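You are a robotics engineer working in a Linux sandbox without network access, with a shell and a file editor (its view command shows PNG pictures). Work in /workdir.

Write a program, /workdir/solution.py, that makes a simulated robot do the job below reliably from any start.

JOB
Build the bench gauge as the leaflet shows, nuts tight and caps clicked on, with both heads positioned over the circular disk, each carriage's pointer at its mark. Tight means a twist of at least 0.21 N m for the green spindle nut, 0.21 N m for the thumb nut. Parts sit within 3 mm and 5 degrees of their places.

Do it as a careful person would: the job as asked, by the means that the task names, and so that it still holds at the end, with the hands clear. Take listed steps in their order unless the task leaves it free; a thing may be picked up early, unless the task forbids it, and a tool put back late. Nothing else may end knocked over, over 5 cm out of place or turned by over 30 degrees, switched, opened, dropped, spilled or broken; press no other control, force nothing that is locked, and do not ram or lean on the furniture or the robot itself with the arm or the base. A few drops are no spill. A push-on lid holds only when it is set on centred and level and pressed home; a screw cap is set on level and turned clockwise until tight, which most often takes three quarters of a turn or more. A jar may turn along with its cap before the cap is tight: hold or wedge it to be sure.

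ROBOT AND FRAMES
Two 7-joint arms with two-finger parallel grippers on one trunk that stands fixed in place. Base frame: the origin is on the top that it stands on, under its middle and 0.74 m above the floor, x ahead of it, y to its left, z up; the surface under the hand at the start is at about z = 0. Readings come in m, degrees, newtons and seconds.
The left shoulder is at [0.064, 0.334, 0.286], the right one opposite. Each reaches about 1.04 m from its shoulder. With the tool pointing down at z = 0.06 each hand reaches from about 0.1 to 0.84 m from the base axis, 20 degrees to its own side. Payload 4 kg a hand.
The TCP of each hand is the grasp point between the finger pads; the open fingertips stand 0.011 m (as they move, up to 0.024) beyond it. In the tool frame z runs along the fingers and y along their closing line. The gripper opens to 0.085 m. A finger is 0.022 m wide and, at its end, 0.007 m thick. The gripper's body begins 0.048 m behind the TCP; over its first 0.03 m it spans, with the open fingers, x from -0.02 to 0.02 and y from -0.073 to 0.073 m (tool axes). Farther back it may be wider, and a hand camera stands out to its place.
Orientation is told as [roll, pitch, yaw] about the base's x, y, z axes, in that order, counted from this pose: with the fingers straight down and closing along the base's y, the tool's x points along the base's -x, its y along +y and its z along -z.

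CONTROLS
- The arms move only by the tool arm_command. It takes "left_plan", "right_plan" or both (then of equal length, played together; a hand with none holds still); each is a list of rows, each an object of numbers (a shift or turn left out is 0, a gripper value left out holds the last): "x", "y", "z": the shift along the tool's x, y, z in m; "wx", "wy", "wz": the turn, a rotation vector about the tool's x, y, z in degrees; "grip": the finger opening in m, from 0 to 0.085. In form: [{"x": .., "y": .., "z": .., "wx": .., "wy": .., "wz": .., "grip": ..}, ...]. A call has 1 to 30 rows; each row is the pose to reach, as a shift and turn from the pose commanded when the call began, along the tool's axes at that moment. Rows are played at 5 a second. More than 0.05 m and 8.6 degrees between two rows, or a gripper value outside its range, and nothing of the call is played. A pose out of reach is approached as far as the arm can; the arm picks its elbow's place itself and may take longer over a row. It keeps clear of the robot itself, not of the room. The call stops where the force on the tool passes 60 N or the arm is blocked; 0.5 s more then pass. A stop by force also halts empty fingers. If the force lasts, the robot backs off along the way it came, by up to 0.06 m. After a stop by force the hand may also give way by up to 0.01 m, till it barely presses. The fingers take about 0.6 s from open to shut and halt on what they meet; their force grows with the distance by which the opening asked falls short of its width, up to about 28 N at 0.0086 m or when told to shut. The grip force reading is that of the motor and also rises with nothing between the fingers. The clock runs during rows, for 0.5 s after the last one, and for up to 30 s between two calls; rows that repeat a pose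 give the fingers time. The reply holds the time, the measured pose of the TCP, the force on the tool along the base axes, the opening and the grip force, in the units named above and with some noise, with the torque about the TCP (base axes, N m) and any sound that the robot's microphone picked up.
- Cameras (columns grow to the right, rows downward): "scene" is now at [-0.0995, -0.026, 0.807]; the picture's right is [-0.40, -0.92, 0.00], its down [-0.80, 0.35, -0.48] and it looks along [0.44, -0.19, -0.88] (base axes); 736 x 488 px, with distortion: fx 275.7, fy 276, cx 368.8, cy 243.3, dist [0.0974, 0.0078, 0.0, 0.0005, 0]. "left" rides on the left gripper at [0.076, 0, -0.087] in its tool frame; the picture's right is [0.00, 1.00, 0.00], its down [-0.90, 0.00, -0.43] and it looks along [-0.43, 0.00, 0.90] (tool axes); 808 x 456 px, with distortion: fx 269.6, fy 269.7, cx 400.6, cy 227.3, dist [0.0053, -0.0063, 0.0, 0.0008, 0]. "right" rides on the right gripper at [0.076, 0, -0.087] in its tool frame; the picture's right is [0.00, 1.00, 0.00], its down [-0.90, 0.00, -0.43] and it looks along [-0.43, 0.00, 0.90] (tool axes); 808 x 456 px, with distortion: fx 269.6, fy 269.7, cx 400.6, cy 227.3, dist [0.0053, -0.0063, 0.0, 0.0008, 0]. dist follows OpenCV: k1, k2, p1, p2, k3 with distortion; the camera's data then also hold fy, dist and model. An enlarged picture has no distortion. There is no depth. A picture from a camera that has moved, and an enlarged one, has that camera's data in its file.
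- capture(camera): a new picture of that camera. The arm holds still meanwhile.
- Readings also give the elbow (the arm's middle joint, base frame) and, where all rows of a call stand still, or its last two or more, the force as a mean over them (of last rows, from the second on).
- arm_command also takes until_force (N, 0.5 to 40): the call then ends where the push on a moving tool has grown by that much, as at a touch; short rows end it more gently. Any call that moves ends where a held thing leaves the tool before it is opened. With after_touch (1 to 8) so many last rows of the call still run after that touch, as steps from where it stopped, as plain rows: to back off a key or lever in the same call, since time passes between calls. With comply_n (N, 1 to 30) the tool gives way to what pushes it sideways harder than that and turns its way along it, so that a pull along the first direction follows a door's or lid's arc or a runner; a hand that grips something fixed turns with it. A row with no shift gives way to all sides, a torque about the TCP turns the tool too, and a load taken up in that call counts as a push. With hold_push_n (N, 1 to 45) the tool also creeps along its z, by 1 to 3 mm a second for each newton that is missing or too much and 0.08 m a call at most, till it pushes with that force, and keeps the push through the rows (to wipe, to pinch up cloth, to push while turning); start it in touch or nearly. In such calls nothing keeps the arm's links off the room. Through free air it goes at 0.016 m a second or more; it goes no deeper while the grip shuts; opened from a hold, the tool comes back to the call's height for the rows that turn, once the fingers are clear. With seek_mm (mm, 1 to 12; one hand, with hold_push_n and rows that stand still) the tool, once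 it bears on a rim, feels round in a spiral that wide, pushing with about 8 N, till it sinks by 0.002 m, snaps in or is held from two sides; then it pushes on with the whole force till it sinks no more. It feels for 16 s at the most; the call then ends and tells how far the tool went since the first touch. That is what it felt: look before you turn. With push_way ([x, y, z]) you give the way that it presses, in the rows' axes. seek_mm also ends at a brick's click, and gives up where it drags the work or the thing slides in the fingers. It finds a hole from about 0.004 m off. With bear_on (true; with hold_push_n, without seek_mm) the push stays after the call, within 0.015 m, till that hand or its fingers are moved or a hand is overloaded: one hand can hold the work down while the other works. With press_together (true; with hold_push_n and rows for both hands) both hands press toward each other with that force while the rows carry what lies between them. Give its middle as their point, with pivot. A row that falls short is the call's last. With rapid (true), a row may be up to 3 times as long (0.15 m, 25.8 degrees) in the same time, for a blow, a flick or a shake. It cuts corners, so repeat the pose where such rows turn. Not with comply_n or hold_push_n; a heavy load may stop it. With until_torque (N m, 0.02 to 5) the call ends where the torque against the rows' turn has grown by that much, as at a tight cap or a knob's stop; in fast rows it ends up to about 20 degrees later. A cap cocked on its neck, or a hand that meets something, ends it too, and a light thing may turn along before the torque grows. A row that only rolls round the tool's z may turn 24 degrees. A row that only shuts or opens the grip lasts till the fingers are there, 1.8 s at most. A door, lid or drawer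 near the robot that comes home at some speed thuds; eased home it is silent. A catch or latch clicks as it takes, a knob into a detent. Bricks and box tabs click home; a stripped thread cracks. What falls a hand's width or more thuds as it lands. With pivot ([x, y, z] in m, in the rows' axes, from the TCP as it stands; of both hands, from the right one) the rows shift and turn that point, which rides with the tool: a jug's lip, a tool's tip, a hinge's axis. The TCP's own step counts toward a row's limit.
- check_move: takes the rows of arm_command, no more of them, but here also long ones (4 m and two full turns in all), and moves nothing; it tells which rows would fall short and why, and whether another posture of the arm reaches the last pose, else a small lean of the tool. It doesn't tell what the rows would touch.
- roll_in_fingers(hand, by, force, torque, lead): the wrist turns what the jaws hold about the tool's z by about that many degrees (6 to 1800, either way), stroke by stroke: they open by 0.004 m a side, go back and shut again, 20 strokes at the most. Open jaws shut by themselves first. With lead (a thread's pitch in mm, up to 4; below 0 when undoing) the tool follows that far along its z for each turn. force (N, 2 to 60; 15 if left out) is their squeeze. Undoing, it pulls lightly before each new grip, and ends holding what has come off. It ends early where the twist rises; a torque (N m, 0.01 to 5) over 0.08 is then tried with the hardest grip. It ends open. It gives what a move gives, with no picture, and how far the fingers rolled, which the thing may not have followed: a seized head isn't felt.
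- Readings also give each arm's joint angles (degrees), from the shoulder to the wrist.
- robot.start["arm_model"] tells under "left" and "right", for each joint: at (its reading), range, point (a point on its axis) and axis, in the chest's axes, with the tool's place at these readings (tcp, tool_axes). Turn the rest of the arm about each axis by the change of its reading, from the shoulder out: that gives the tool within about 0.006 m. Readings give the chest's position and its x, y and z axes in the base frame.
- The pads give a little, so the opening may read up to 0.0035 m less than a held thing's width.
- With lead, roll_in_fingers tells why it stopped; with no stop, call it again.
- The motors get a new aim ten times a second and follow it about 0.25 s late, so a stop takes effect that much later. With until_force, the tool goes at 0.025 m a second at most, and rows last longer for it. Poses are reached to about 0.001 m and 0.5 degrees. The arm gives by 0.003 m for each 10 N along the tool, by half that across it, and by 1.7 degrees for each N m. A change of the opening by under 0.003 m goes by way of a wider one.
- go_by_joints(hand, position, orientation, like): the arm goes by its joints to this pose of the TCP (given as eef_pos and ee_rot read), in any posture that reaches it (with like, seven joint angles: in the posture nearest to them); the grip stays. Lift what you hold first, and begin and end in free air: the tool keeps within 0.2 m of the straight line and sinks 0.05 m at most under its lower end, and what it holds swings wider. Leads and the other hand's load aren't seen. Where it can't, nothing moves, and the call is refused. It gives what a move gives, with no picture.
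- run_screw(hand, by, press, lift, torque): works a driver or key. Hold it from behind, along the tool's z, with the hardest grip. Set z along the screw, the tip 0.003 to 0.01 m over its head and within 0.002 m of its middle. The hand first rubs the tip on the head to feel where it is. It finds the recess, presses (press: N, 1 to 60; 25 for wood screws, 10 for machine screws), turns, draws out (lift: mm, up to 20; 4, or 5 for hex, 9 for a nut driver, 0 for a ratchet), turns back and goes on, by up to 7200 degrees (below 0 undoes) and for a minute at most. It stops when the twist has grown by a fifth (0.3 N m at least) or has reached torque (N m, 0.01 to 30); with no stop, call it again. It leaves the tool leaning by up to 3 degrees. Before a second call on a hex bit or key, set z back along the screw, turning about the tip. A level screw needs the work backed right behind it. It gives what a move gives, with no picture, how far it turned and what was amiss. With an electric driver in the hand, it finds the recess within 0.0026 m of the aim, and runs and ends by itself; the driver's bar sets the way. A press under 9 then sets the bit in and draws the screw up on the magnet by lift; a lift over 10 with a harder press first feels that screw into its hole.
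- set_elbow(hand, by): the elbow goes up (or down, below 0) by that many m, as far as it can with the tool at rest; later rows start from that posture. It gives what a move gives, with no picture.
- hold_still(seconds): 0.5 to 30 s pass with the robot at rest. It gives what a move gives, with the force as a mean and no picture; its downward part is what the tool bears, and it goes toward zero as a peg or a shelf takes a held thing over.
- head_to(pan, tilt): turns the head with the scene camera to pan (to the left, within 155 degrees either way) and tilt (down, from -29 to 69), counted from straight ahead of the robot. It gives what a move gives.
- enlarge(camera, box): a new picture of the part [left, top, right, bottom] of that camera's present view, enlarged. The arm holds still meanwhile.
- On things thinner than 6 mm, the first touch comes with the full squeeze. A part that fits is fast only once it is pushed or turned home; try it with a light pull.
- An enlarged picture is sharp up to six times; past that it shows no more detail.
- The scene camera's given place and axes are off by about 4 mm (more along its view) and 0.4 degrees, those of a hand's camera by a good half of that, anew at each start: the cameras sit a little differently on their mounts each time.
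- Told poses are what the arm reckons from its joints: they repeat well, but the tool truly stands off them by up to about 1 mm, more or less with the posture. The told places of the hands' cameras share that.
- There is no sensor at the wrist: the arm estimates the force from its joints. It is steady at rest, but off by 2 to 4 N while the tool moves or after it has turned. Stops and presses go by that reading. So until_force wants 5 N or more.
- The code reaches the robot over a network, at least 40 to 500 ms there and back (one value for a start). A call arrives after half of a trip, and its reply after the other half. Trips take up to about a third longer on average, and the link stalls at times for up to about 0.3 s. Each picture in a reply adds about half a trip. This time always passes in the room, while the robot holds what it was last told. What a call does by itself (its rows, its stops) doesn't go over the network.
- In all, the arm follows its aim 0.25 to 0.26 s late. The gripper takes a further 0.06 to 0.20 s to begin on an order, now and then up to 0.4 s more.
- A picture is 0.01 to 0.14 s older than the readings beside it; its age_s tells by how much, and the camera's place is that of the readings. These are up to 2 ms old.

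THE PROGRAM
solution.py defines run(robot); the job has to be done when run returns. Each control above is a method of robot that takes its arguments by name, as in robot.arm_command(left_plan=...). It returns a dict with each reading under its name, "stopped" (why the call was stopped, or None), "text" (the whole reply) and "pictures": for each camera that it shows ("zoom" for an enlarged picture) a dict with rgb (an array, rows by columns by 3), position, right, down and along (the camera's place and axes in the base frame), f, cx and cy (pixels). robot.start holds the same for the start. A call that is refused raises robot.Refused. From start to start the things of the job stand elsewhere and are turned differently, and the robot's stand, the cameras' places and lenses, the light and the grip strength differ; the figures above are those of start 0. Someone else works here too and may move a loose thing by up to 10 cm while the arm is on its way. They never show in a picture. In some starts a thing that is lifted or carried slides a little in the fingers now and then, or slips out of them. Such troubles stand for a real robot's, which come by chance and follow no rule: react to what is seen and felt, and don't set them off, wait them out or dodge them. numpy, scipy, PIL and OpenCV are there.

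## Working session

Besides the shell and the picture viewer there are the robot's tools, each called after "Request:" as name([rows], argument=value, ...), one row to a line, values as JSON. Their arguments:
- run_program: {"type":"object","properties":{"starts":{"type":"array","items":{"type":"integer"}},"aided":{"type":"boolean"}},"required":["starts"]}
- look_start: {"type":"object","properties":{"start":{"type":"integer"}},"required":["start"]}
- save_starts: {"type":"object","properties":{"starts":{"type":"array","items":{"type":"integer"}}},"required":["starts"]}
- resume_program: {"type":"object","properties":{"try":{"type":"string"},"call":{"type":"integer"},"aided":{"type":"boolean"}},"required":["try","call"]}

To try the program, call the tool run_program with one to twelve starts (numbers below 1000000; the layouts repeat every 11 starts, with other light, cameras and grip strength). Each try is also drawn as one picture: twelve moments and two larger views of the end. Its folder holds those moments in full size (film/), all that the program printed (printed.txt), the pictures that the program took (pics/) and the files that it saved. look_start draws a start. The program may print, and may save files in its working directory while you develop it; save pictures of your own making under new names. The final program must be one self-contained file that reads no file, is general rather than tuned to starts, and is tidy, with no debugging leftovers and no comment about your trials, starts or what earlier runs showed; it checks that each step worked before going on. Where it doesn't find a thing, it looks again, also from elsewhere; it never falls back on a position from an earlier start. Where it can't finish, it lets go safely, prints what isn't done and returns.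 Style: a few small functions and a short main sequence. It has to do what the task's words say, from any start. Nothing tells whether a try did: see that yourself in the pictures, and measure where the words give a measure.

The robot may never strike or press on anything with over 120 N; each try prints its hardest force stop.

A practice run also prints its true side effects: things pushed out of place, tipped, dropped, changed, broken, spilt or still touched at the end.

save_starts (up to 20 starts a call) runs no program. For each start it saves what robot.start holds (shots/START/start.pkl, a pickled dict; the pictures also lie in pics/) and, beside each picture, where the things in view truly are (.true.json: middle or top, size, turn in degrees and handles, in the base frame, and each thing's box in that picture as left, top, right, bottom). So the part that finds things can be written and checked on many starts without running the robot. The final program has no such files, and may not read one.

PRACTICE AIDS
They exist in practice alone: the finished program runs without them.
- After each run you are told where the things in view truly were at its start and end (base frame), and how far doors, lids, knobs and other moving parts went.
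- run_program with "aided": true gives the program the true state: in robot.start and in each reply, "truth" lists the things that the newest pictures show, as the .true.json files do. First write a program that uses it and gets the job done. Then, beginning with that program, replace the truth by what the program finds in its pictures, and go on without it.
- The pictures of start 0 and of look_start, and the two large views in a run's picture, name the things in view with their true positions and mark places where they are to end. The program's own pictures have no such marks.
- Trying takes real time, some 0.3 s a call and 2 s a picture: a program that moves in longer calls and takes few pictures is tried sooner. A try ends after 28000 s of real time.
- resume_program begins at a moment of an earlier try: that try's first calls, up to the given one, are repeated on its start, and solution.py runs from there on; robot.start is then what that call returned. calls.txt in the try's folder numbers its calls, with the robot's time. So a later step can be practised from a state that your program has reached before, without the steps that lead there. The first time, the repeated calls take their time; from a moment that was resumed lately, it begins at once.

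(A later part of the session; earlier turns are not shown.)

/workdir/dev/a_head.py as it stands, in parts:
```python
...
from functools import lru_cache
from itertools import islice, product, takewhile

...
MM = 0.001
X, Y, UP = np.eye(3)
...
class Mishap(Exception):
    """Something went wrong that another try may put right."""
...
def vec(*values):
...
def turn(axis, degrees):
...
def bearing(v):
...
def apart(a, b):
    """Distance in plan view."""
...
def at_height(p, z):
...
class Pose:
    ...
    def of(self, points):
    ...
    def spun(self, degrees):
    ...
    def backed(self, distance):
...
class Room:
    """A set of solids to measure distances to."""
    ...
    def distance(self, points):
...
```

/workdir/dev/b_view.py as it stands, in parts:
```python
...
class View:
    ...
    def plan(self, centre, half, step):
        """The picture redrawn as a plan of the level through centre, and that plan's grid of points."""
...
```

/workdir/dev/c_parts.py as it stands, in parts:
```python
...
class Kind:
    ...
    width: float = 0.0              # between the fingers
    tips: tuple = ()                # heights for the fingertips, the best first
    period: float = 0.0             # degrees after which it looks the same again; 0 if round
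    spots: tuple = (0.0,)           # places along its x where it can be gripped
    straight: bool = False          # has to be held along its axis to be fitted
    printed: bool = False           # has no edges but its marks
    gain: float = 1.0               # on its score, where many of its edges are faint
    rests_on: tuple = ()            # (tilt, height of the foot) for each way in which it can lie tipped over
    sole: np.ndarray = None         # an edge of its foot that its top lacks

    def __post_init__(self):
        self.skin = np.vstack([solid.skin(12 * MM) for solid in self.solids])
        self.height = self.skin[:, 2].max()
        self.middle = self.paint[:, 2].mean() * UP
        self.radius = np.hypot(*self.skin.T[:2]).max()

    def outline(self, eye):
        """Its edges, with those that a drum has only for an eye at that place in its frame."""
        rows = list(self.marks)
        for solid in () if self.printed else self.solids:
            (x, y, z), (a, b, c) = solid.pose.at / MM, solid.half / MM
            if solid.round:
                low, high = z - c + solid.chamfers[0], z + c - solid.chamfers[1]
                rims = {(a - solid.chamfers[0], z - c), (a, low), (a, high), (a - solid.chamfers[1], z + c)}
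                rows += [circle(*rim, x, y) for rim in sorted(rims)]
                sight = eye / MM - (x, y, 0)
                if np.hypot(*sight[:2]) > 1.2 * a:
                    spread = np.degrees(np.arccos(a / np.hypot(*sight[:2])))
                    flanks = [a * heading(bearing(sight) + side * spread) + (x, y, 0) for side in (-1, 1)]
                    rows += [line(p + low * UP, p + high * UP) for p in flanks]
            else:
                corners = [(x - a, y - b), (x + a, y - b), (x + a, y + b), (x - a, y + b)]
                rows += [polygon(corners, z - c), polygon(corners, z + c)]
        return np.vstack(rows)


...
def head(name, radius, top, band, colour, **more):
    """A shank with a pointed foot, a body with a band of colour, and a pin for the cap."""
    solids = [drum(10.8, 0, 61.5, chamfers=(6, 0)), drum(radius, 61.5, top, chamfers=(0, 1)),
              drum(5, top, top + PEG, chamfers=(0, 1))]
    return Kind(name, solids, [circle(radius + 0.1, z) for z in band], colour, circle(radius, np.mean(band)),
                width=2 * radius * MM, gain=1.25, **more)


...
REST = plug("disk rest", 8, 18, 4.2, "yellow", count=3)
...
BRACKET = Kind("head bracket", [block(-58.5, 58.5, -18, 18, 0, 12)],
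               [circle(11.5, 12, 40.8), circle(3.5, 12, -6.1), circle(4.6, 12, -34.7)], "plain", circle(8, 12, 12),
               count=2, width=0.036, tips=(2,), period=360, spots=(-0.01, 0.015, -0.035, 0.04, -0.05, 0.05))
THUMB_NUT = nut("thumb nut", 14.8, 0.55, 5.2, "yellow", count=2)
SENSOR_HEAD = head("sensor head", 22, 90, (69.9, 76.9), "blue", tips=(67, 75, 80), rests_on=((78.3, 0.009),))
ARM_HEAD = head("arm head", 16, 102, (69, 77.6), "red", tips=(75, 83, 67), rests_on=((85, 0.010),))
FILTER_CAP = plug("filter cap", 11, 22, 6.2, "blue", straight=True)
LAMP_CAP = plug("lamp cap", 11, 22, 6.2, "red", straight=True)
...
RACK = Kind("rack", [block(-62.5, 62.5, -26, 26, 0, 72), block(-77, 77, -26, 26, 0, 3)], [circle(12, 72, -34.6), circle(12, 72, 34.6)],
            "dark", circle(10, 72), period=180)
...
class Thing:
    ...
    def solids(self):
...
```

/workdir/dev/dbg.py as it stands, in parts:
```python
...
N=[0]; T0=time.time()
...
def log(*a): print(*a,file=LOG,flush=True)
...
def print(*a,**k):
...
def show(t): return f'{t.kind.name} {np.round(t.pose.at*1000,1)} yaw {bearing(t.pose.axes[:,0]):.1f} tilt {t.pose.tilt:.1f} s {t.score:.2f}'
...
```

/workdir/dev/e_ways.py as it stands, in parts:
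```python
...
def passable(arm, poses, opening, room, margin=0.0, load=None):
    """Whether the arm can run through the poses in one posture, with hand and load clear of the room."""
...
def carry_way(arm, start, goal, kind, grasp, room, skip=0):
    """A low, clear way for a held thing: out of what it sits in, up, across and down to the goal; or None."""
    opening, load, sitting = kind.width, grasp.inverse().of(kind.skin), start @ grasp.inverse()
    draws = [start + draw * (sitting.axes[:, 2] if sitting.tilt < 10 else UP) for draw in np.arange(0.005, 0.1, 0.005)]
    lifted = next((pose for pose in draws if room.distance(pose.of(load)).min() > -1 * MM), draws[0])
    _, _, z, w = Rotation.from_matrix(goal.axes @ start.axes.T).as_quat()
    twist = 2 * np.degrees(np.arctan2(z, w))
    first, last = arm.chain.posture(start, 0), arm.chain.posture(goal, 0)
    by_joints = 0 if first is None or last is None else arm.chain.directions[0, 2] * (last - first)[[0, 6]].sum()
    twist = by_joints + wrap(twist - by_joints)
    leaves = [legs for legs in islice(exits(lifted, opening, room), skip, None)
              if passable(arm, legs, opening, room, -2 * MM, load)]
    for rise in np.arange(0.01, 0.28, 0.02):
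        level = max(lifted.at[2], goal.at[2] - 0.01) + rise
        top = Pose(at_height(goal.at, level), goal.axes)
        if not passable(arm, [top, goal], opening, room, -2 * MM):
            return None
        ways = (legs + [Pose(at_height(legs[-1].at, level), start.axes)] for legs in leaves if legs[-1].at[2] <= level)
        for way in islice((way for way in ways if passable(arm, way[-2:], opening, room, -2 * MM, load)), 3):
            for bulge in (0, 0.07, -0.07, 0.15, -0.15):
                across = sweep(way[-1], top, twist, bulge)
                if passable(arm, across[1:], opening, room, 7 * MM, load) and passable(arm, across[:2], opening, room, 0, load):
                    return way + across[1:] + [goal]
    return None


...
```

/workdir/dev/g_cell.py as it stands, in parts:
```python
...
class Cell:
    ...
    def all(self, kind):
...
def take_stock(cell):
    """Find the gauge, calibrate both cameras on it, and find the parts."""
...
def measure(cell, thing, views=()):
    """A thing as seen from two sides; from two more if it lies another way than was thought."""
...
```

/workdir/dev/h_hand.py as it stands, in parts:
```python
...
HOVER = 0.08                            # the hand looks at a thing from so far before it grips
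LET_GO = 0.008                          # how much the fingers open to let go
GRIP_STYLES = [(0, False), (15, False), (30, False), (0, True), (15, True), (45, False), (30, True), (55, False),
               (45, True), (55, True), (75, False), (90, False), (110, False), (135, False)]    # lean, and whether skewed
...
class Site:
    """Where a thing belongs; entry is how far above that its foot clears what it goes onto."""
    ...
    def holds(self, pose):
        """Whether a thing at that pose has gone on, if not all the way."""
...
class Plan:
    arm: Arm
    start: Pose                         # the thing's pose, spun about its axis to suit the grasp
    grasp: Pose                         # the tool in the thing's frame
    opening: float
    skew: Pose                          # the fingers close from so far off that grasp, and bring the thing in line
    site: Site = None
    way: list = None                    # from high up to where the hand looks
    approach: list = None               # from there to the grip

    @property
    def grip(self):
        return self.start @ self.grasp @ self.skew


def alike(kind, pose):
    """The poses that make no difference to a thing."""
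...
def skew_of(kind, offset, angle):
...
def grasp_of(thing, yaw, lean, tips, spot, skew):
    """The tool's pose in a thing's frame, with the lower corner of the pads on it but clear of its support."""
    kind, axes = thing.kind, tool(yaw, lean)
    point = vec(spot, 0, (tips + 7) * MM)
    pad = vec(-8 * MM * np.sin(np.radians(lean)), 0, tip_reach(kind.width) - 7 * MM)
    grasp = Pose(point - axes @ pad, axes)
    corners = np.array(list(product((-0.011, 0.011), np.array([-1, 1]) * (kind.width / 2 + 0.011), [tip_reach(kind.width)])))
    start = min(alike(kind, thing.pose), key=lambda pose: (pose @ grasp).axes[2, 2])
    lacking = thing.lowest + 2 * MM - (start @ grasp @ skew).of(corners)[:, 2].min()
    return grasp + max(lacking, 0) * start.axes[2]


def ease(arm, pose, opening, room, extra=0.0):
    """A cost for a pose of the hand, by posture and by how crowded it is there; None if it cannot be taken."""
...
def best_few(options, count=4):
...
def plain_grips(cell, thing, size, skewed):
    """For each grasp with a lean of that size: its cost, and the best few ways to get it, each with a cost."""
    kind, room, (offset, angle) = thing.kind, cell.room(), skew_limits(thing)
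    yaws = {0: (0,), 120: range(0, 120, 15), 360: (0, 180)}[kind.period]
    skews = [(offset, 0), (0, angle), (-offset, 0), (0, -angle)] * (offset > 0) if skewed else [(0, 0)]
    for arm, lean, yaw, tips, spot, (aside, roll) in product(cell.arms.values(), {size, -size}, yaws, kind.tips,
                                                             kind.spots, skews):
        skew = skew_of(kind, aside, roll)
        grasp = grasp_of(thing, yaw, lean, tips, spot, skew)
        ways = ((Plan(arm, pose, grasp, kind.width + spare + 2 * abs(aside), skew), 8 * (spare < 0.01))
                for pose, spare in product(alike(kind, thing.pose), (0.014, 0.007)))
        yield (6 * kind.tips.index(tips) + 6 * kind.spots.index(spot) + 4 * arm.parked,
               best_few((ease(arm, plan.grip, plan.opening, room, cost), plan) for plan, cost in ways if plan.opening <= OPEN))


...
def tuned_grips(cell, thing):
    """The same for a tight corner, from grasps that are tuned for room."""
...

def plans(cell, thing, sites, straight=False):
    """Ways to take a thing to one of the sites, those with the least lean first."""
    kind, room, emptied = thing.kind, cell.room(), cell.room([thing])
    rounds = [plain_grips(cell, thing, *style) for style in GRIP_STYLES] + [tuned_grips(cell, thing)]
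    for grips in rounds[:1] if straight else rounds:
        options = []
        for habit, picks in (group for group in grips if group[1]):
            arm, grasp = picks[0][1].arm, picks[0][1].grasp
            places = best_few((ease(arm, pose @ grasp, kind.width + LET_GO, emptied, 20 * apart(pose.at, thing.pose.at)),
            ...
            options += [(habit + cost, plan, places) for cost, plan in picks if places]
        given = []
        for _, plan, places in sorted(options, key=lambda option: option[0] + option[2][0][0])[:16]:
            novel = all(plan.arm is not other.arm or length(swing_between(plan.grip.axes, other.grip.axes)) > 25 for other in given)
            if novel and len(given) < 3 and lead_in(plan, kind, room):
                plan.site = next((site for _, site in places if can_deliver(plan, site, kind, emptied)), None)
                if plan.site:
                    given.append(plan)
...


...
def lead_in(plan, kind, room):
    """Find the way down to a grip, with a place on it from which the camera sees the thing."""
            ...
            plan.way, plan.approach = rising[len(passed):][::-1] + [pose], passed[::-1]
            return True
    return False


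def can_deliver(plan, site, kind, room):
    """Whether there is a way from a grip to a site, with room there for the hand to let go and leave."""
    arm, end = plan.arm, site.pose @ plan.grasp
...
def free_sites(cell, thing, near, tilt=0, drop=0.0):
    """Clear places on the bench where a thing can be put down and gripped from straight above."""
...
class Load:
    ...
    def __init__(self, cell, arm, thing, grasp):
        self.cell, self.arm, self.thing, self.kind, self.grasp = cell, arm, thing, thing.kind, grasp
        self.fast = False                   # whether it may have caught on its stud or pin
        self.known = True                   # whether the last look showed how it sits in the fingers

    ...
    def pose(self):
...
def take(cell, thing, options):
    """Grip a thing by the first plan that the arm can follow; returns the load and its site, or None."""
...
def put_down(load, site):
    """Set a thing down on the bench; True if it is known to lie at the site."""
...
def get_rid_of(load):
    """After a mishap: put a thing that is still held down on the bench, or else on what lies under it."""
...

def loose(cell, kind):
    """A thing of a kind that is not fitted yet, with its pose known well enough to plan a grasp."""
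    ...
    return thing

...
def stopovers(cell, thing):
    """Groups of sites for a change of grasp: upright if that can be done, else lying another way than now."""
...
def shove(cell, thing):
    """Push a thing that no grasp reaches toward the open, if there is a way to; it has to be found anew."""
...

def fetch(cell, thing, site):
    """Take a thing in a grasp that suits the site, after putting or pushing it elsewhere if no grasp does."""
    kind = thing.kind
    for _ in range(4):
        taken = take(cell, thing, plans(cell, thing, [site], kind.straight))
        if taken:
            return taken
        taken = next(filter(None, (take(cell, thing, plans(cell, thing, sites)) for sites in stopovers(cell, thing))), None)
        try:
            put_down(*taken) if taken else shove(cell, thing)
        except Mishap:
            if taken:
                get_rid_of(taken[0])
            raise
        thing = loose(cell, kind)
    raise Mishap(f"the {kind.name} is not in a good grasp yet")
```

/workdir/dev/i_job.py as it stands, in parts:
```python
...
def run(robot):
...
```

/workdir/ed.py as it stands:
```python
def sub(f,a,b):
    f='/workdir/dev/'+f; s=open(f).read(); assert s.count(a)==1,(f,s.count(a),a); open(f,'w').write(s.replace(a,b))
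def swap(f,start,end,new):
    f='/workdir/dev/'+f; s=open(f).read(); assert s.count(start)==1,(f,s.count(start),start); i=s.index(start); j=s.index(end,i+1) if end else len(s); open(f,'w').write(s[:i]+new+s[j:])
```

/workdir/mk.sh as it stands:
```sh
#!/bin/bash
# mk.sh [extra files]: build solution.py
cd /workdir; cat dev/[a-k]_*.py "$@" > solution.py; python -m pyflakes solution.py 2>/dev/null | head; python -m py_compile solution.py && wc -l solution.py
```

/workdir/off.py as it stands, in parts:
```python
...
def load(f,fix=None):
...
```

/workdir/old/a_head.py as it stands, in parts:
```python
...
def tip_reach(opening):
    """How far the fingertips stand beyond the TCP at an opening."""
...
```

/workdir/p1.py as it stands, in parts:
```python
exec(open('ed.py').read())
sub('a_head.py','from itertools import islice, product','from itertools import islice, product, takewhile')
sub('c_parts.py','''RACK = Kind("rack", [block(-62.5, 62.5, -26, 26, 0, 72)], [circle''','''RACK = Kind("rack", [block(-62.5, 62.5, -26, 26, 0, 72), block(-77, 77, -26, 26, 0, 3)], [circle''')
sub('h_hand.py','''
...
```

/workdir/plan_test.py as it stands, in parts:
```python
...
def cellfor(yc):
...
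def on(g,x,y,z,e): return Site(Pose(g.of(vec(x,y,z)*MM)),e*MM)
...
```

```bash
cd /workdir && grep -v "^[0-9]* [lr] " runs/031_start44/log.txt | cut -c1-200; ls runs | tail -3
```

```text
===== heads 1747.3 2185
base head bracket [ 283.9 -211.4  154. ] yaw 0.1 tilt 0.0 s 0.68 [-0.001   0.0976  0.    ]
measured arm head [233.8 144.5  14.3] yaw -91.5 tilt 88.1 s 0.54 was arm head [235.1 143.5  10. ] yaw -90.1 tilt 85.0 s 0.57
take arm head [233.8 144.9  14.3] yaw -91.5 tilt 88.1 s 0.52 was arm head [233.8 144.5  14.3] yaw -91.5 tilt 88.1 s 0.57 right lean 117 0.038
## the right arm stopped: stopped in row 14 (right hand): the held thing left the tool; the commanded pose is now the measured one
base head bracket [ 284.  -211.3  154. ] yaw 0.1 tilt 0.0 s 0.67 [0.1182 0.09   0.    ]
measured arm head [245.7 134.8  14.7] yaw -125.3 tilt 89.4 s 0.44 was arm head [246.6 131.7  10. ] yaw -115.9 tilt 85.0 s 0.60
shove arm head [245.7 134.8  14.7] yaw -125.3 tilt 89.4 s 0.60 right [10.     17.3205  0.    ] lean 40
measured arm head [250.9 153.7  11.8] yaw -109.6 tilt 86.3 s 0.45 was arm head [251.1 153.7  10. ] yaw -110.5 tilt 85.0 s 0.48
shove arm head [250.9 153.7  11.8] yaw -109.6 tilt 86.3 s 0.48 left [  5.1764 -19.3185   0.    ] lean 58
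measured arm head [251.4 153.2  10.3] yaw -110.6 tilt 85.3 s 0.52 was arm head [251.2 153.1  10. ] yaw -110.3 tilt 85.0 s 0.71
shove arm head [251.4 153.2  10.3] yaw -110.6 tilt 85.3 s 0.71 left [  5.1764 -19.3185   0.    ] lean 58
measured arm head [269.1 143.9   8.2] yaw -126.5 tilt 83.6 s 0.54 was arm head [268.6 144.7  10. ] yaw -126.2 tilt 85.0 s 0.59
shove arm head [269.1 143.9   8.2] yaw -126.5 tilt 83.6 s 0.59 left [ 10.     -17.3205   0.    ] lean 59
measured arm head [269.1 143.8   7.7] yaw -125.9 tilt 83.4 s 0.55 was arm head [269.1 144.5  10. ] yaw -126.4 tilt 85.0 s 0.57
## the arm head is not in a good grasp yet
base head bracket [ 283.7 -211.2  154. ] yaw 0.0 tilt 0.0 s 0.70 [-0.3657  0.0636  0.    ]
measured arm head [268.1 144.5   9.1] yaw -125.7 tilt 84.7 s 0.45 was arm head [269.1 143.8   7.7] yaw -125.9 tilt 83.4 s 0.57
shove arm head [268.1 144.5   9.1] yaw -125.7 tilt 84.7 s 0.57 left [  5.1764 -19.3185   0.    ] lean 50
measured arm head [280.  133.6   7.8] yaw -134.3 tilt 83.5 s 0.56 was arm head [281.1 133.3  10. ] yaw -135.0 tilt 85.0 s 0.64
shove arm head [280.  133.6   7.8] yaw -134.3 tilt 83.5 s 0.64 left [ 14.1421 -14.1421   0.    ] lean 57
measured arm head [279.6 133.8  10.4] yaw -134.0 tilt 85.5 s 0.51 was arm head [279.5 134.   10. ] yaw -134.7 tilt 85.0 s 0.58
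shove arm head [279.6 133.8  10.4] yaw -134.0 tilt 85.5 s 0.58 left [ 10.     -17.3205   0.    ] lean 47
measured arm head [293.6 111.4  11.3] yaw -153.4 tilt 86.1 s 0.51 was arm head [293.5 111.5  10. ] yaw -151.4 tilt 85.0 s 0.66
take arm head [294.1 111.   11.3] yaw -153.6 tilt 86.1 s 0.63 was arm head [293.6 111.4  11.3] yaw -153.4 tilt 86.1 s 0.66 left lean 135 0.038
## the fingers did not get the arm head
base head bracket [ 283.8 -211.4  154. ] yaw 0.1 tilt 0.0 s 0.72 [ 0.1723 -0.1511  0.    ]
measured arm head [293.  111.7  10.8] yaw -151.6 tilt 85.6 s 0.58 was arm head [292.9 111.8  10. ] yaw -151.1 tilt 85.0 s 0.52
take arm head [293.4 111.7  10.8] yaw -151.3 tilt 85.6 s 0.62 was arm head [293.  111.7  10.8] yaw -151.6 tilt 85.6 s 0.52 left lean 135 0.038
inhand arm head [(0.34, array([ 0.9, -0. , -0. ]), 0.0), (0.39, array([-6.6, -0. , 10. ]), 5.9)]
inhand arm head [(0.38, array([ 1., -0., -0.]), 0.0), (0.42, array([-5.7,  0. ,  9. ]), 5.5)]
measured arm head [341.9 119.2  10.3] yaw 45.8 tilt 85.5 s 0.59 was arm head [340.5 120.1  10. ] yaw 45.0 tilt 85.0 s 0.52
take arm head [342.  117.6  10.3] yaw 46.2 tilt 85.5 s 0.67 was arm head [341.9 119.2  10.3] yaw 45.5 tilt 85.5 s 0.52 left lean 30 0.046
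inhand arm head [(0.44, array([ 0.8, -0. ,  0. ]), 0.0), (0.47, array([-0.6,  0. ,  0.9]), -0.6)]
short arm head [ 0.5697 -0.6238  0.2633]
confirm arm head [ 324.9 -211.2  104. ] yaw 0.1 tilt 0.0 s 0.86 [0.2431 0.1128 0.    ]
## The gauge is built.
029_start44
029_start45
031_start44
```

```bash
cd /workdir && grep -n -A9 "^take arm head" runs/031_start44/log.txt | cut -c1-230 | sed -n '1,22p'; ls -la --time-style=full-iso runs/031_start44/{v001.pkl,v020.pkl,log.txt,solution.py} | cut -c30-; grep -n "kind.width\|\.width" dev/[a-k]_*.py | cut -c1-170
```

```text
28:take arm head [233.8 144.9  14.3] yaw -91.5 tilt 88.1 s 0.52 was arm head [233.8 144.5  14.3] yaw -91.5 tilt 88.1 s 0.57 right lean 117 0.038
29-31 r arm_c {'until_force': 15} t 1848.4 [245.4  68.   54.5] [19.5, 27.0, 99.3] F [-0.1, 2.1, 0.3] w 0.0383 j3 2.0 j7 -147.7 ex 0.2171 tz 0.31 
30-32 r arm_c {'until_force': 10} t 1850.1 [240.8  57.1  36.1] [19.3, 27.2, 99.5] F [0.4, 0.7, 0.2] w 0.0383 j3 2.1 j7 -147.6 ex 0.2159 tz -0.08 
31-33 r arm_c  t 1851.3 [241.   57.5  36.5] [19.2, 27.2, 99.4] F [0.8, 0.2, 0.6] w 0.0383 j3 2.1 j7 -147.6 ex 0.2159 tz -0.17 
32-34 r arm_c  t 1852.4 [241.   57.5  36.5] [19.2, 27.2, 99.4] F [0.7, 0.2, 0.7] w 0.0383 j3 2.1 j7 -147.6 ex 0.2159 tz -0.13 
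33-35 r arm_c  t 1853.5 [240.6  57.7  35.8] [19.2, 27.2, 99.4] F [-1.5, 0.6, 0.8] w 0.0383 j3 0.7 j7 -148.5 ex 0.22 tz 0.02 
34-36 r arm_c  t 1854.9 [240.7  58.   36.3] [19.2, 27.2, 99.4] F [-1.0, 0.7, 0.6] w 0.032 j3 0.7 j7 -148.4 ex 0.22 tz -0.02 
35-37 r check every row is in reach
36-38 r arm_c  t 1864.2 [305.5  67.6 153.8] [19.8, 27.9, 143.2] F [-2.1, 1.5, 2.1] w 0.0 j3 -3.6 j7 -118.4 ex 0.182 tz 0.28 ['heard: thud', 'stopped in row 14 (right hand): the held thing left the tool']
37-39 r arm_c  t 1865.8 [305.9  66.6 152.7] [20.1, 28.0, 143.1] F [-1.6, 0.8, 3.1] w 0.04 j3 -3.5 j7 -118.5 ex 0.1822 tz 0.25 
--
288:take arm head [294.1 111.   11.3] yaw -153.6 tilt 86.1 s 0.63 was arm head [293.6 111.4  11.3] yaw -153.4 tilt 86.1 s 0.66 left lean 135 0.038
289-320 l arm_c {'until_force': 15} t 2714.3 [253.2  74.6  48.1] [33.2, 44.5, 51.4] F [1.0, -0.7, 0.7] w 0.0383 j3 -3.6 j7 133.6 ex 0.384 tz -0.21 
290-321 l arm_c {'until_force': 10} t 2716.4 [238.6  71.5  35.9] [33.2, 44.5, 51.4] F [0.2, -1.0, -0.8] w 0.0383 j3 -4.4 j7 134.0 ex 0.386 tz -0.05 ['stopped in row 4 (left hand): the force on the tool']
291-322 l arm_c  t 2717.5 [238.9  72.7  36.6] [33.1, 44.5, 51.4] F [1.6, -3.2, -1.9] w 0.0383 j3 -4.4 j7 134.1 ex 0.386 tz -0.2 
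292-323 l arm_c  t 2719.8 [299.6  82.3 102.8] [33.0, 44.4, 51.3] F [-0.1, -1.5, -3.1] w 0.0383 j3 -3.2 j7 130.3 ex 0.3761 tz -0.14 
293-## the fingers did not get the arm head
294-324 l check every row is in reach
295-325 l arm_c  t 2722.4 [299.   82.8 300.5] [32.8, 44.3, 51.7] F [0.1, 0.0, -1.7] w 0.0383 j3 -3.6 j7 119.0 ex 0.291 tz -0.02 
296-326 l go_by  t 2729.6 [293.9 610.4 380. ] [0.1, -0.1, -130.0] F [0.9, -0.8, -3.7] w 0.0383 j3 2.1 j7 0.8 ex 0.0899 tz -0.2 
297-327 r go_by  t 2734.9 [ 250.9 -211.6  300.5] [0.1, 14.9, -179.9] F [2.3, 0.0, -1.6] w 0.0851 j3 -0.1 j7 -50.4 ex -0.033 tz 0.14 
--
800 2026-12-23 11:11:54.724201604 +0000 runs/031_start44/log.txt
029 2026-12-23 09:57:49.214944710 +0000 runs/031_start44/solution.py
306 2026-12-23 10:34:22.149724518 +0000 runs/031_start44/v001.pkl
306 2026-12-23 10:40:25.538936394 +0000 runs/031_start44/v020.pkl
dev/d_arm.py:204:        return self.width
dev/d_arm.py:217:        return View(picture, self.fix, self.bias, placed(finger_solids(min(self.width, OPEN)) + PALM, self.pose))
dev/e_ways.py:100:    opening, load, sitting = kind.width, grasp.inverse().of(kind.skin), start @ grasp.inverse()
dev/g_cell.py:37:        for way in islice(ascents(arm, arm.aim, arm.width, self.room(), (0, 0.5, 1) if steep else (0,)), 6):
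dev/h_hand.py:54:    return 0.016, min(np.degrees(np.arcsin((kind.height - 6 * MM) / (kind.width + 12 * MM))), 20)
dev/h_hand.py:58:    pad = (tip_reach(kind.width) - 7 * MM) * UP
dev/h_hand.py:66:    pad = vec(-8 * MM * np.sin(np.radians(lean)), 0, tip_reach(kind.width) - 7 * MM)
dev/h_hand.py:68:    corners = np.array(list(product((-0.011, 0.011), np.array([-1, 1]) * (kind.width / 2 + 0.011), [tip_reach(kind.width)])))
dev/h_hand.py:98:        ways = ((Plan(arm, pose, grasp, kind.width + spare + 2 * abs(aside), skew), 8 * (spare < 0.01))
dev/h_hand.py:129:        return Plan(arm, thing.pose, grasp, min(kind.width + 0.006 + 2 * abs(aside), OPEN), skew)
dev/h_hand.py:149:            places = best_few((ease(arm, pose @ grasp, kind.width + LET_GO, emptied, 20 * apart(pose.at, thing.pose.at)),
dev/h_hand.py:187:    return (passable(arm, [above(site, plan.grasp), end, end.backed(HOVER)], kind.width + LET_GO, room)
dev/h_hand.py:284:        return abs(self.arm.width - self.kind.width + 1.5 * MM) < 4 * MM
dev/h_hand.py:289:        pivot = arm.pose.of(vec(0, 0, tip_reach(kind.width) - 7 * MM))
dev/h_hand.py:312:        return self.known and passable(self.arm, [above(site, self.grasp), end, end.backed(HOVER)], self.kind.width + LET_GO,
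dev/h_hand.py:349:        arm.grip(self.kind.width + LET_GO)
dev/h_hand.py:361:            self.arm.grip(self.kind.width + LET_GO)
dev/h_hand.py:456:        options = [(ease(arm, pose @ load.grasp, kind.width + LET_GO, cell.room([thing]), cost), pose) for cost, pose in twists]
dev/h_hand.py:486:    return any(ease(arm, option @ grasp, kind.width + 0.014, room) is not None
dev/i_job.py:28:    arm, width = load.arm, load.kind.width
dev/i_job.py:190:    opening = kind.width + 0.012
dev/i_job.py:192:        grip = carriage.pose @ Pose(vec(0.022, 0, kind.tips[0] * MM + tip_reach(kind.width)), tool(yaw))
```

```bash
cd /workdir && cat > p5.py <<'E'
exec(open('ed.py').read())
sub('a_head.py','islice, product, takewhile','islice, product, takewhile, tee')
sub('c_parts.py','''    sole: np.ndarray = None         # an edge of its foot that its top lacks
''','''    sole: np.ndarray = None         # an edge of its foot that its top lacks
    shank: tuple = (-1.0, 0.0)      # a height, and the smaller width below it
''')
sub('c_parts.py','''    def outline(self, eye):''','''    def girth(self, height):
        return self.shank[1] if height < self.shank[0] else self.width

    def span(self, grasp):
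        """The width between the fingers in a grasp."""
        return self.girth(grasp.of(0.016 * UP)[2])

    def outline(self, eye):''')
sub('c_parts.py','width=2 * radius * MM, gain=1.25, **more)','width=2 * radius * MM, shank=(0.055, 0.0216), gain=1.25, **more)')
sub('c_parts.py','tips=(67, 75, 80)','tips=(67, 75, 80, 30, 18)')
sub('c_parts.py','tips=(75, 83, 67)','tips=(75, 83, 67, 30, 18)')
sub('e_ways.py','opening, load, sitting = kind.width,','opening, load, sitting = kind.span(grasp),')
sub('h_hand.py','''    point = vec(spot, 0, (tips + 7) * MM)
    pad = vec(-8 * MM * np.sin(np.radians(lean)), 0, tip_reach(kind.width) - 7 * MM)
    grasp = Pose(point - axes @ pad, axes)
    corners = np.array(list(product((-0.011, 0.011), np.array([-1, 1]) * (kind.width / 2 + 0.011), [tip_reach(kind.width)])))
''','''    point, width = vec(spot, 0, (tips + 7) * MM), kind.girth(tips * MM)
    pad = vec(-8 * MM * np.sin(np.radians(lean)), 0, tip_reach(width) - 7 * MM)
    grasp = Pose(point - axes @ pad, axes)
    corners = np.array(list(product((-0.011, 0.011), (-width / 2 - 0.011, width / 2 + 0.011), [tip_reach(width)])))
''')
sub('h_hand.py','Plan(arm, pose, grasp, kind.width + spare','Plan(arm, pose, grasp, kind.span(grasp) + spare')
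sub('h_hand.py','''        skew = skew_of(kind, aside, roll)
        grasp = grasp_of(thing, 180 * round(yaw / 180) if kind.period == 360 else yaw, lean, tips, spot, skew)
        return Plan(arm, thing.pose, grasp, min(kind.width + 0.006''','''        skew, tips = skew_of(kind, aside, roll), min(kind.tips, key=lambda listed: abs(listed - tips))
        grasp = grasp_of(thing, 180 * round(yaw / 180) if kind.period == 360 else yaw, lean, tips, spot, skew)
        return Plan(arm, thing.pose, grasp, min(kind.span(grasp) + 0.007''')
swap('h_hand.py','def plans(cell, thing, sites, straight=False):','        given = []','''def grip_rounds(cell, thing):
    """Lists of the grips that the room allows, those with the least lean first."""
    for grips in (*(plain_grips(cell, thing, *style) for style in GRIP_STYLES), tuned_grips(cell, thing)):
        yield [(habit, picks) for habit, picks in grips if picks]


def plans(cell, thing, rounds, sites):
    """Ways to take a thing to one of the sites, a few from each round of grips."""
    kind, room, emptied = thing.kind, cell.room(), cell.room([thing])
    for grips in rounds if sites else ():
        options = []
        for habit, picks in grips:
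            arm, grasp = picks[0][1].arm, picks[0][1].grasp
            places = best_few((ease(arm, pose @ grasp, kind.span(grasp) + LET_GO, emptied, 20 * apart(pose.at, thing.pose.at)),
                               Site(pose, site.entry)) for site in sites for pose in alike(kind, site.pose))
            options += [(habit + cost, plan, places) for cost, plan in picks if places and plan.way != []]
''')
sub('h_hand.py','if novel and len(given) < 3 and lead_in(plan, kind, room):','if novel and len(given) < 3 and (plan.way or lead_in(plan, kind, room)):')
sub('h_hand.py','''            return True
    return False


def can_deliver''','''            return True
    plan.way = []
    return False


def can_deliver''')
sub('h_hand.py','way: list = None                    # from high up to where the hand looks','way: list = None                    # from high up to where the hand looks; empty if there is none')
sub('h_hand.py','end, end.backed(HOVER)], kind.width + LET_GO, room)','end, end.backed(HOVER)], kind.span(plan.grasp) + LET_GO, room)')
sub('h_hand.py','''        self.fast = False  ''','''        self.width = self.kind.span(grasp)
        self.fast = False  ''')
import re
f='/workdir/dev/h_hand.py'; s=open(f).read(); s=s.replace('self.kind.width','self.width').replace('pivot = arm.pose.of(vec(0, 0, tip_reach(kind.width)','pivot = arm.pose.of(vec(0, 0, tip_reach(self.width)').replace('pose @ load.grasp, kind.width + LET_GO','pose @ load.grasp, load.width + LET_GO'); open(f,'w').write(s)
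sub('i_job.py','arm, width = load.arm, load.kind.width','arm, width = load.arm, load.width')
swap('h_hand.py','def fetch(cell, thing, site):',None,'''def fetch(cell, thing, site):
    """Take a thing in a grasp that suits the site, after putting or pushing it elsewhere if no grasp does."""
    kind = thing.kind
    for _ in range(5):
        rounds, *copies = tee(grip_rounds(cell, thing), 6)
        taken = take(cell, thing, plans(cell, thing, islice(rounds, 1 if kind.straight else None), [site]))
        if taken:
            return taken
        for rounds, sites in zip(copies, stopovers(cell, thing)):
            taken = take(cell, thing, plans(cell, thing, rounds, sites))
            if taken:
                set_aside(*taken)
                break
        else:
            shove(cell, thing)
        thing = loose(cell, kind)
    raise Mishap(f"the {kind.name} is not in a good grasp yet")
''')
sub('h_hand.py','''def loose(cell, kind):''','''def set_aside(load, site):
    try:
        put_down(load, site)
    except Mishap:
        get_rid_of(load)
        raise


def loose(cell, kind):''')
E
python p5.py; cat > pt14.py <<'E'
exec(open('plan_test.py').read().split("if __name__")[0])
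def any_plan(c,t,site):
    t0=time.time(); r,*cp=tee(grip_rounds(c,t),6); how='direct'
    p=next(plans(c,t,islice(r,1 if t.kind.straight else None),[site]),None)
    if not p:
        for j,(r,s) in enumerate(zip(cp,stopovers(c,t))):
            p=next(plans(c,t,r,s),None); how=f'stop{j}'
            if p: break
    print(t.kind.name,np.round(t.pose.at*1000),p and (how,p.arm.side,round(180-p.grasp.tilt),np.round(p.grasp.of(0.016*UP)*1000),round(p.opening,3)),round(time.time()-t0,1),flush=True)
for x,y,yaw in ((233,144.5,-89.5),(245.7,134.8,-125),(251,153,-110),(269,144,-126),(400,100,30)):
    c=cellfor(-0.17); t=Thing(ARM_HEAD,Pose(vec(x,y,10)*MM,turn(UP,yaw)@turn(Y,85))); c.things.append(t)
    c.things.append(Thing(RACK,Pose(vec(0.1835,0.1556,0)).spun(90)))
    any_plan(c,t,on(c.gauge,0,-42,104,62))
for k,p in ((ARM_HEAD,(228,144,0)),(SENSOR_HEAD,(212,248,0))):
    c=cellfor(-0.17); t=Thing(k,Pose(vec(*p)*MM)); c.things+=[t,Thing(RACK,Pose(vec(0.1835,0.1556,0)).spun(90))]; any_plan(c,t,on(c.gauge,0,-42,104,62))
E
timeout 500 python pt14.py
```

```text
arm head [233. 144.  10.] ('stop1', 'right', 105, array([-3.,  0., 97.]), np.float64(0.039)) 7.2
arm head [246. 135.  10.] None 6.5
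arm head [251. 153.  10.] ('stop1', 'left', 127, array([-8.,  2., 29.]), np.float64(0.029)) 7.2
arm head [269. 144.  10.] ('stop1', 'left', 110, array([ 4.,  0., 31.]), 0.029) 8.5
arm head [400. 100.  10.] ('direct', 'left', 30, array([-2.,  0., 41.]), 0.036) 145.8
arm head [228. 144.   0.] ('direct', 'right', 0, array([ 0.,  0., 83.]), 0.046) 2.6
sensor head [212. 248.   0.] ('direct', 'right', 0, array([ 0.,  0., 73.]), 0.058) 1.8
```

```bash
cd /workdir && cat > p6.py <<'E'
exec(open('ed.py').read())
sub('c_parts.py','''    def span(self, grasp):''','''    def holds(self, lean):
        """The heights for the fingertips at a lean; they get at a shank only from its foot's side."""
        return [tips for tips in self.tips if tips * MM > self.shank[0] or abs(lean) > 80]

    def span(self, grasp):''')
sub('h_hand.py','''product(cell.arms.values(), {size, -size}, yaws, kind.tips,
                                                             kind.spots, skews):''','''product(cell.arms.values(), {size, -size}, yaws,
                                                             kind.holds(size), kind.spots, skews):''')
sub('h_hand.py','min(kind.tips, key=lambda listed','min(kind.holds(lean), key=lambda listed')
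E
python p6.py; cat > pt15.py <<'E'
exec(open('pt14.py').read().split("for x,y,yaw")[0])
import cProfile,pstats
c=cellfor(-0.17); t=Thing(ARM_HEAD,Pose(vec(400,100,10)*MM,turn(UP,30)@turn(Y,85))); c.things.append(t)
c.things.append(Thing(RACK,Pose(vec(0.1835,0.1556,0)).spun(90)))
cProfile.run('any_plan(c,t,on(c.gauge,0,-42,104,62))','prof'); pstats.Stats('prof').sort_stats('cumtime').print_stats(14)
E
timeout 500 python pt15.py | cut -c1-130
```

```text
arm head [400. 100.  10.] ('direct', 'left', 45, array([-3.,  0., 87.]), 0.046) 224.7
Wed Dec 23 11:37:11 2026    prof

         116587956 function calls (116585176 primitive calls) in 223.988 seconds

   Ordered by: cumulative time
   List reduced from 268 to 14 due to restriction <14>

   ncalls  tottime  percall  cumtime  percall filename:lineno(function)
        1    0.000    0.000  224.715  224.715 {built-in method builtins.exec}
        1    0.000    0.000  224.715  224.715 <string>:1(<module>)
        1    0.000    0.000  224.715  224.715 <string>:2(any_plan)
    447/1    0.001    0.000  224.714  224.714 {built-in method builtins.next}
        2    0.000    0.000  224.714  112.357 <string>:1433(plans)
    12276    2.203    0.000  221.629    0.018 <string>:736(passable)
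        8    0.000    0.000  217.603   27.200 <string>:1447(<genexpr>)
       27    0.001    0.000  217.603    8.059 <string>:1474(can_deliver)
       25    0.016    0.001  217.224    8.689 <string>:819(carry_way)
      242    0.110    0.000  195.356    0.807 <string>:837(<genexpr>)
    35301   43.384    0.001  118.082    0.003 <string>:164(distance)
    48573    1.029    0.000   90.587    0.002 <string>:583(posture)
   323670   12.766    0.000   87.880    0.000 <string>:575(approach)
  2044757   76.695    0.000   76.695    0.000 {method 'reduce' of 'numpy.ufunc' objects}
```

```bash
cd /workdir && cat > p7.py <<'E'
exec(open('ed.py').read())
sub('e_ways.py','''        ways = (legs + [Pose(at_height(legs[-1].at, level), start.axes)] for legs in leaves if legs[-1].at[2] <= level)
        for way in islice((way for way in ways if passable(arm, way[-2:], opening, room, -2 * MM, load)), 3):
''','''        for way in islice(rising_to(level), 3):
''')
sub('e_ways.py','''    for rise in np.arange(0.01, 0.28, 0.02):
''','''
    def rising_to(level):
        for legs in [legs for legs in leaves if legs[-1].at[2] <= level]:
            way = legs + [Pose(at_height(legs[-1].at, level), start.axes)]
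            if passable(arm, way[-2:], opening, room, -2 * MM, load):
                yield way
            else:
                leaves.remove(legs)

    for rise in np.arange(0.01, 0.28, 0.02):
''')
E
python p7.py; timeout 500 python pt14.py
cat > dev/t_wall.py <<'E'


def against(cell, kind, tilt, walls):
    global outlets
    thing = loose(cell, kind)
    foot = dict(kind.rests_on).get(tilt, 0)
    others = Room(cell.room([thing]).solids[1:])
    half = kind.width / 2
    for p, n in walls:
        sites = []
        for s in (90, -90):
            axes = turn(UP, bearing(n) + s) @ turn(Y, tilt)
            pose = Pose(at_height(p + (half + 0.045) * n - axes @ (kind.height / 2 * UP), foot + (0.003 if tilt else 0)), axes)
            if min(others.distance(pose.of(kind.skin) - d * n).min() for d in (-0.02, 0, 0.02, 0.035)) > 0.006: sites.append(Site(pose, 0.002))
        taken = sites and take(cell, thing, plans(cell, thing, grip_rounds(cell, thing), sites))
        if taken: break
    else:
        print('no place', kind.name); return False
    set_aside(*taken)
    thing.pose = measure(cell, thing).pose
    d = (thing.pose.of(kind.height / 2 * UP) - p) @ n - half
    log('laid', show(thing), d)
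    _o, outlets = outlets, lambda c, t: [-(d - 0.002) * n]
    try: shove(cell, thing)
    finally: outlets = _o
    return True


def build(cell):
    take_stock(cell)
    yield "spacer ring"
    g = cell.gauge; k = int(abs(g.at[1]) * 1e7 + abs(g.at[0]) * 1e7) % 6
    front = [(g.of(vec(.073, y, 0)), X) for y in (0, .05, -.05, .1, -.1, .15, -.15)]
    ends = [(g.of(vec(x, s * .19, 0)), s * Y) for x in (0.02, 0.05, 0.0) for s in (-1, 1)]
    rack = [(r.pose.at + 0.026 * X + y * Y, X) for r in cell.all(RACK) for y in (0, 0.03, -0.03)]
    cases = [(LAMP_CAP, 90, front + ends), (REST, 90, ends + front), (ARM_HEAD, 85, rack + ends + front), (BRACKET, 0, front + ends + rack),
             (SENSOR_HEAD, 78.3, ends + rack + front), (FILTER_CAP, 90, rack + front)]
    for kind, tilt, walls in (cases[k], cases[(k + 3) % 6]):
        print('case', kind.name)
        try:
            if not against(cell, kind, tilt, walls): continue
        except Mishap as m:
            print('against:', m); continue
        rest = cell.all(kind)
        for t in rest: t.fitted = True
        for _ in range(4):
            load = None
            try:
                thing = loose(cell, kind); log('AT WALL', show(thing), round(Room(cell.room([thing]).solids[1:]).distance(thing.pose.of(kind.skin)).min() / MM, 1))
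                load, site = fetch(cell, thing, free_sites(cell, thing, vec(0.4, -0.45, 0))[0])
                print('righted', put_down(load, site), show(thing), N[0], round(time.time() - T0))
                break
            except Mishap as m:
                print(m)
                if load: get_rid_of(load)
            except Failed as m:
                print(m); break
        if time.time() - T0 > 1200: break
E
./mk.sh dev/dbg.py dev/t_wall.py
```

```text
arm head [233. 144.  10.] ('stop1', 'right', 105, array([-3.,  0., 97.]), np.float64(0.039)) 7.6
arm head [246. 135.  10.] None 7.0
arm head [251. 153.  10.] ('stop1', 'left', 127, array([-8.,  2., 29.]), np.float64(0.029)) 7.4
arm head [269. 144.  10.] ('stop1', 'left', 110, array([ 4.,  0., 31.]), 0.029) 9.1
arm head [400. 100.  10.] ('direct', 'left', 45, array([-3.,  0., 87.]), 0.046) 43.9
arm head [228. 144.   0.] ('direct', 'right', 0, array([ 0.,  0., 83.]), 0.046) 1.4
sensor head [212. 248.   0.] ('direct', 'right', 0, array([ 0.,  0., 73.]), 0.058) 1.0
2215 solution.py
```

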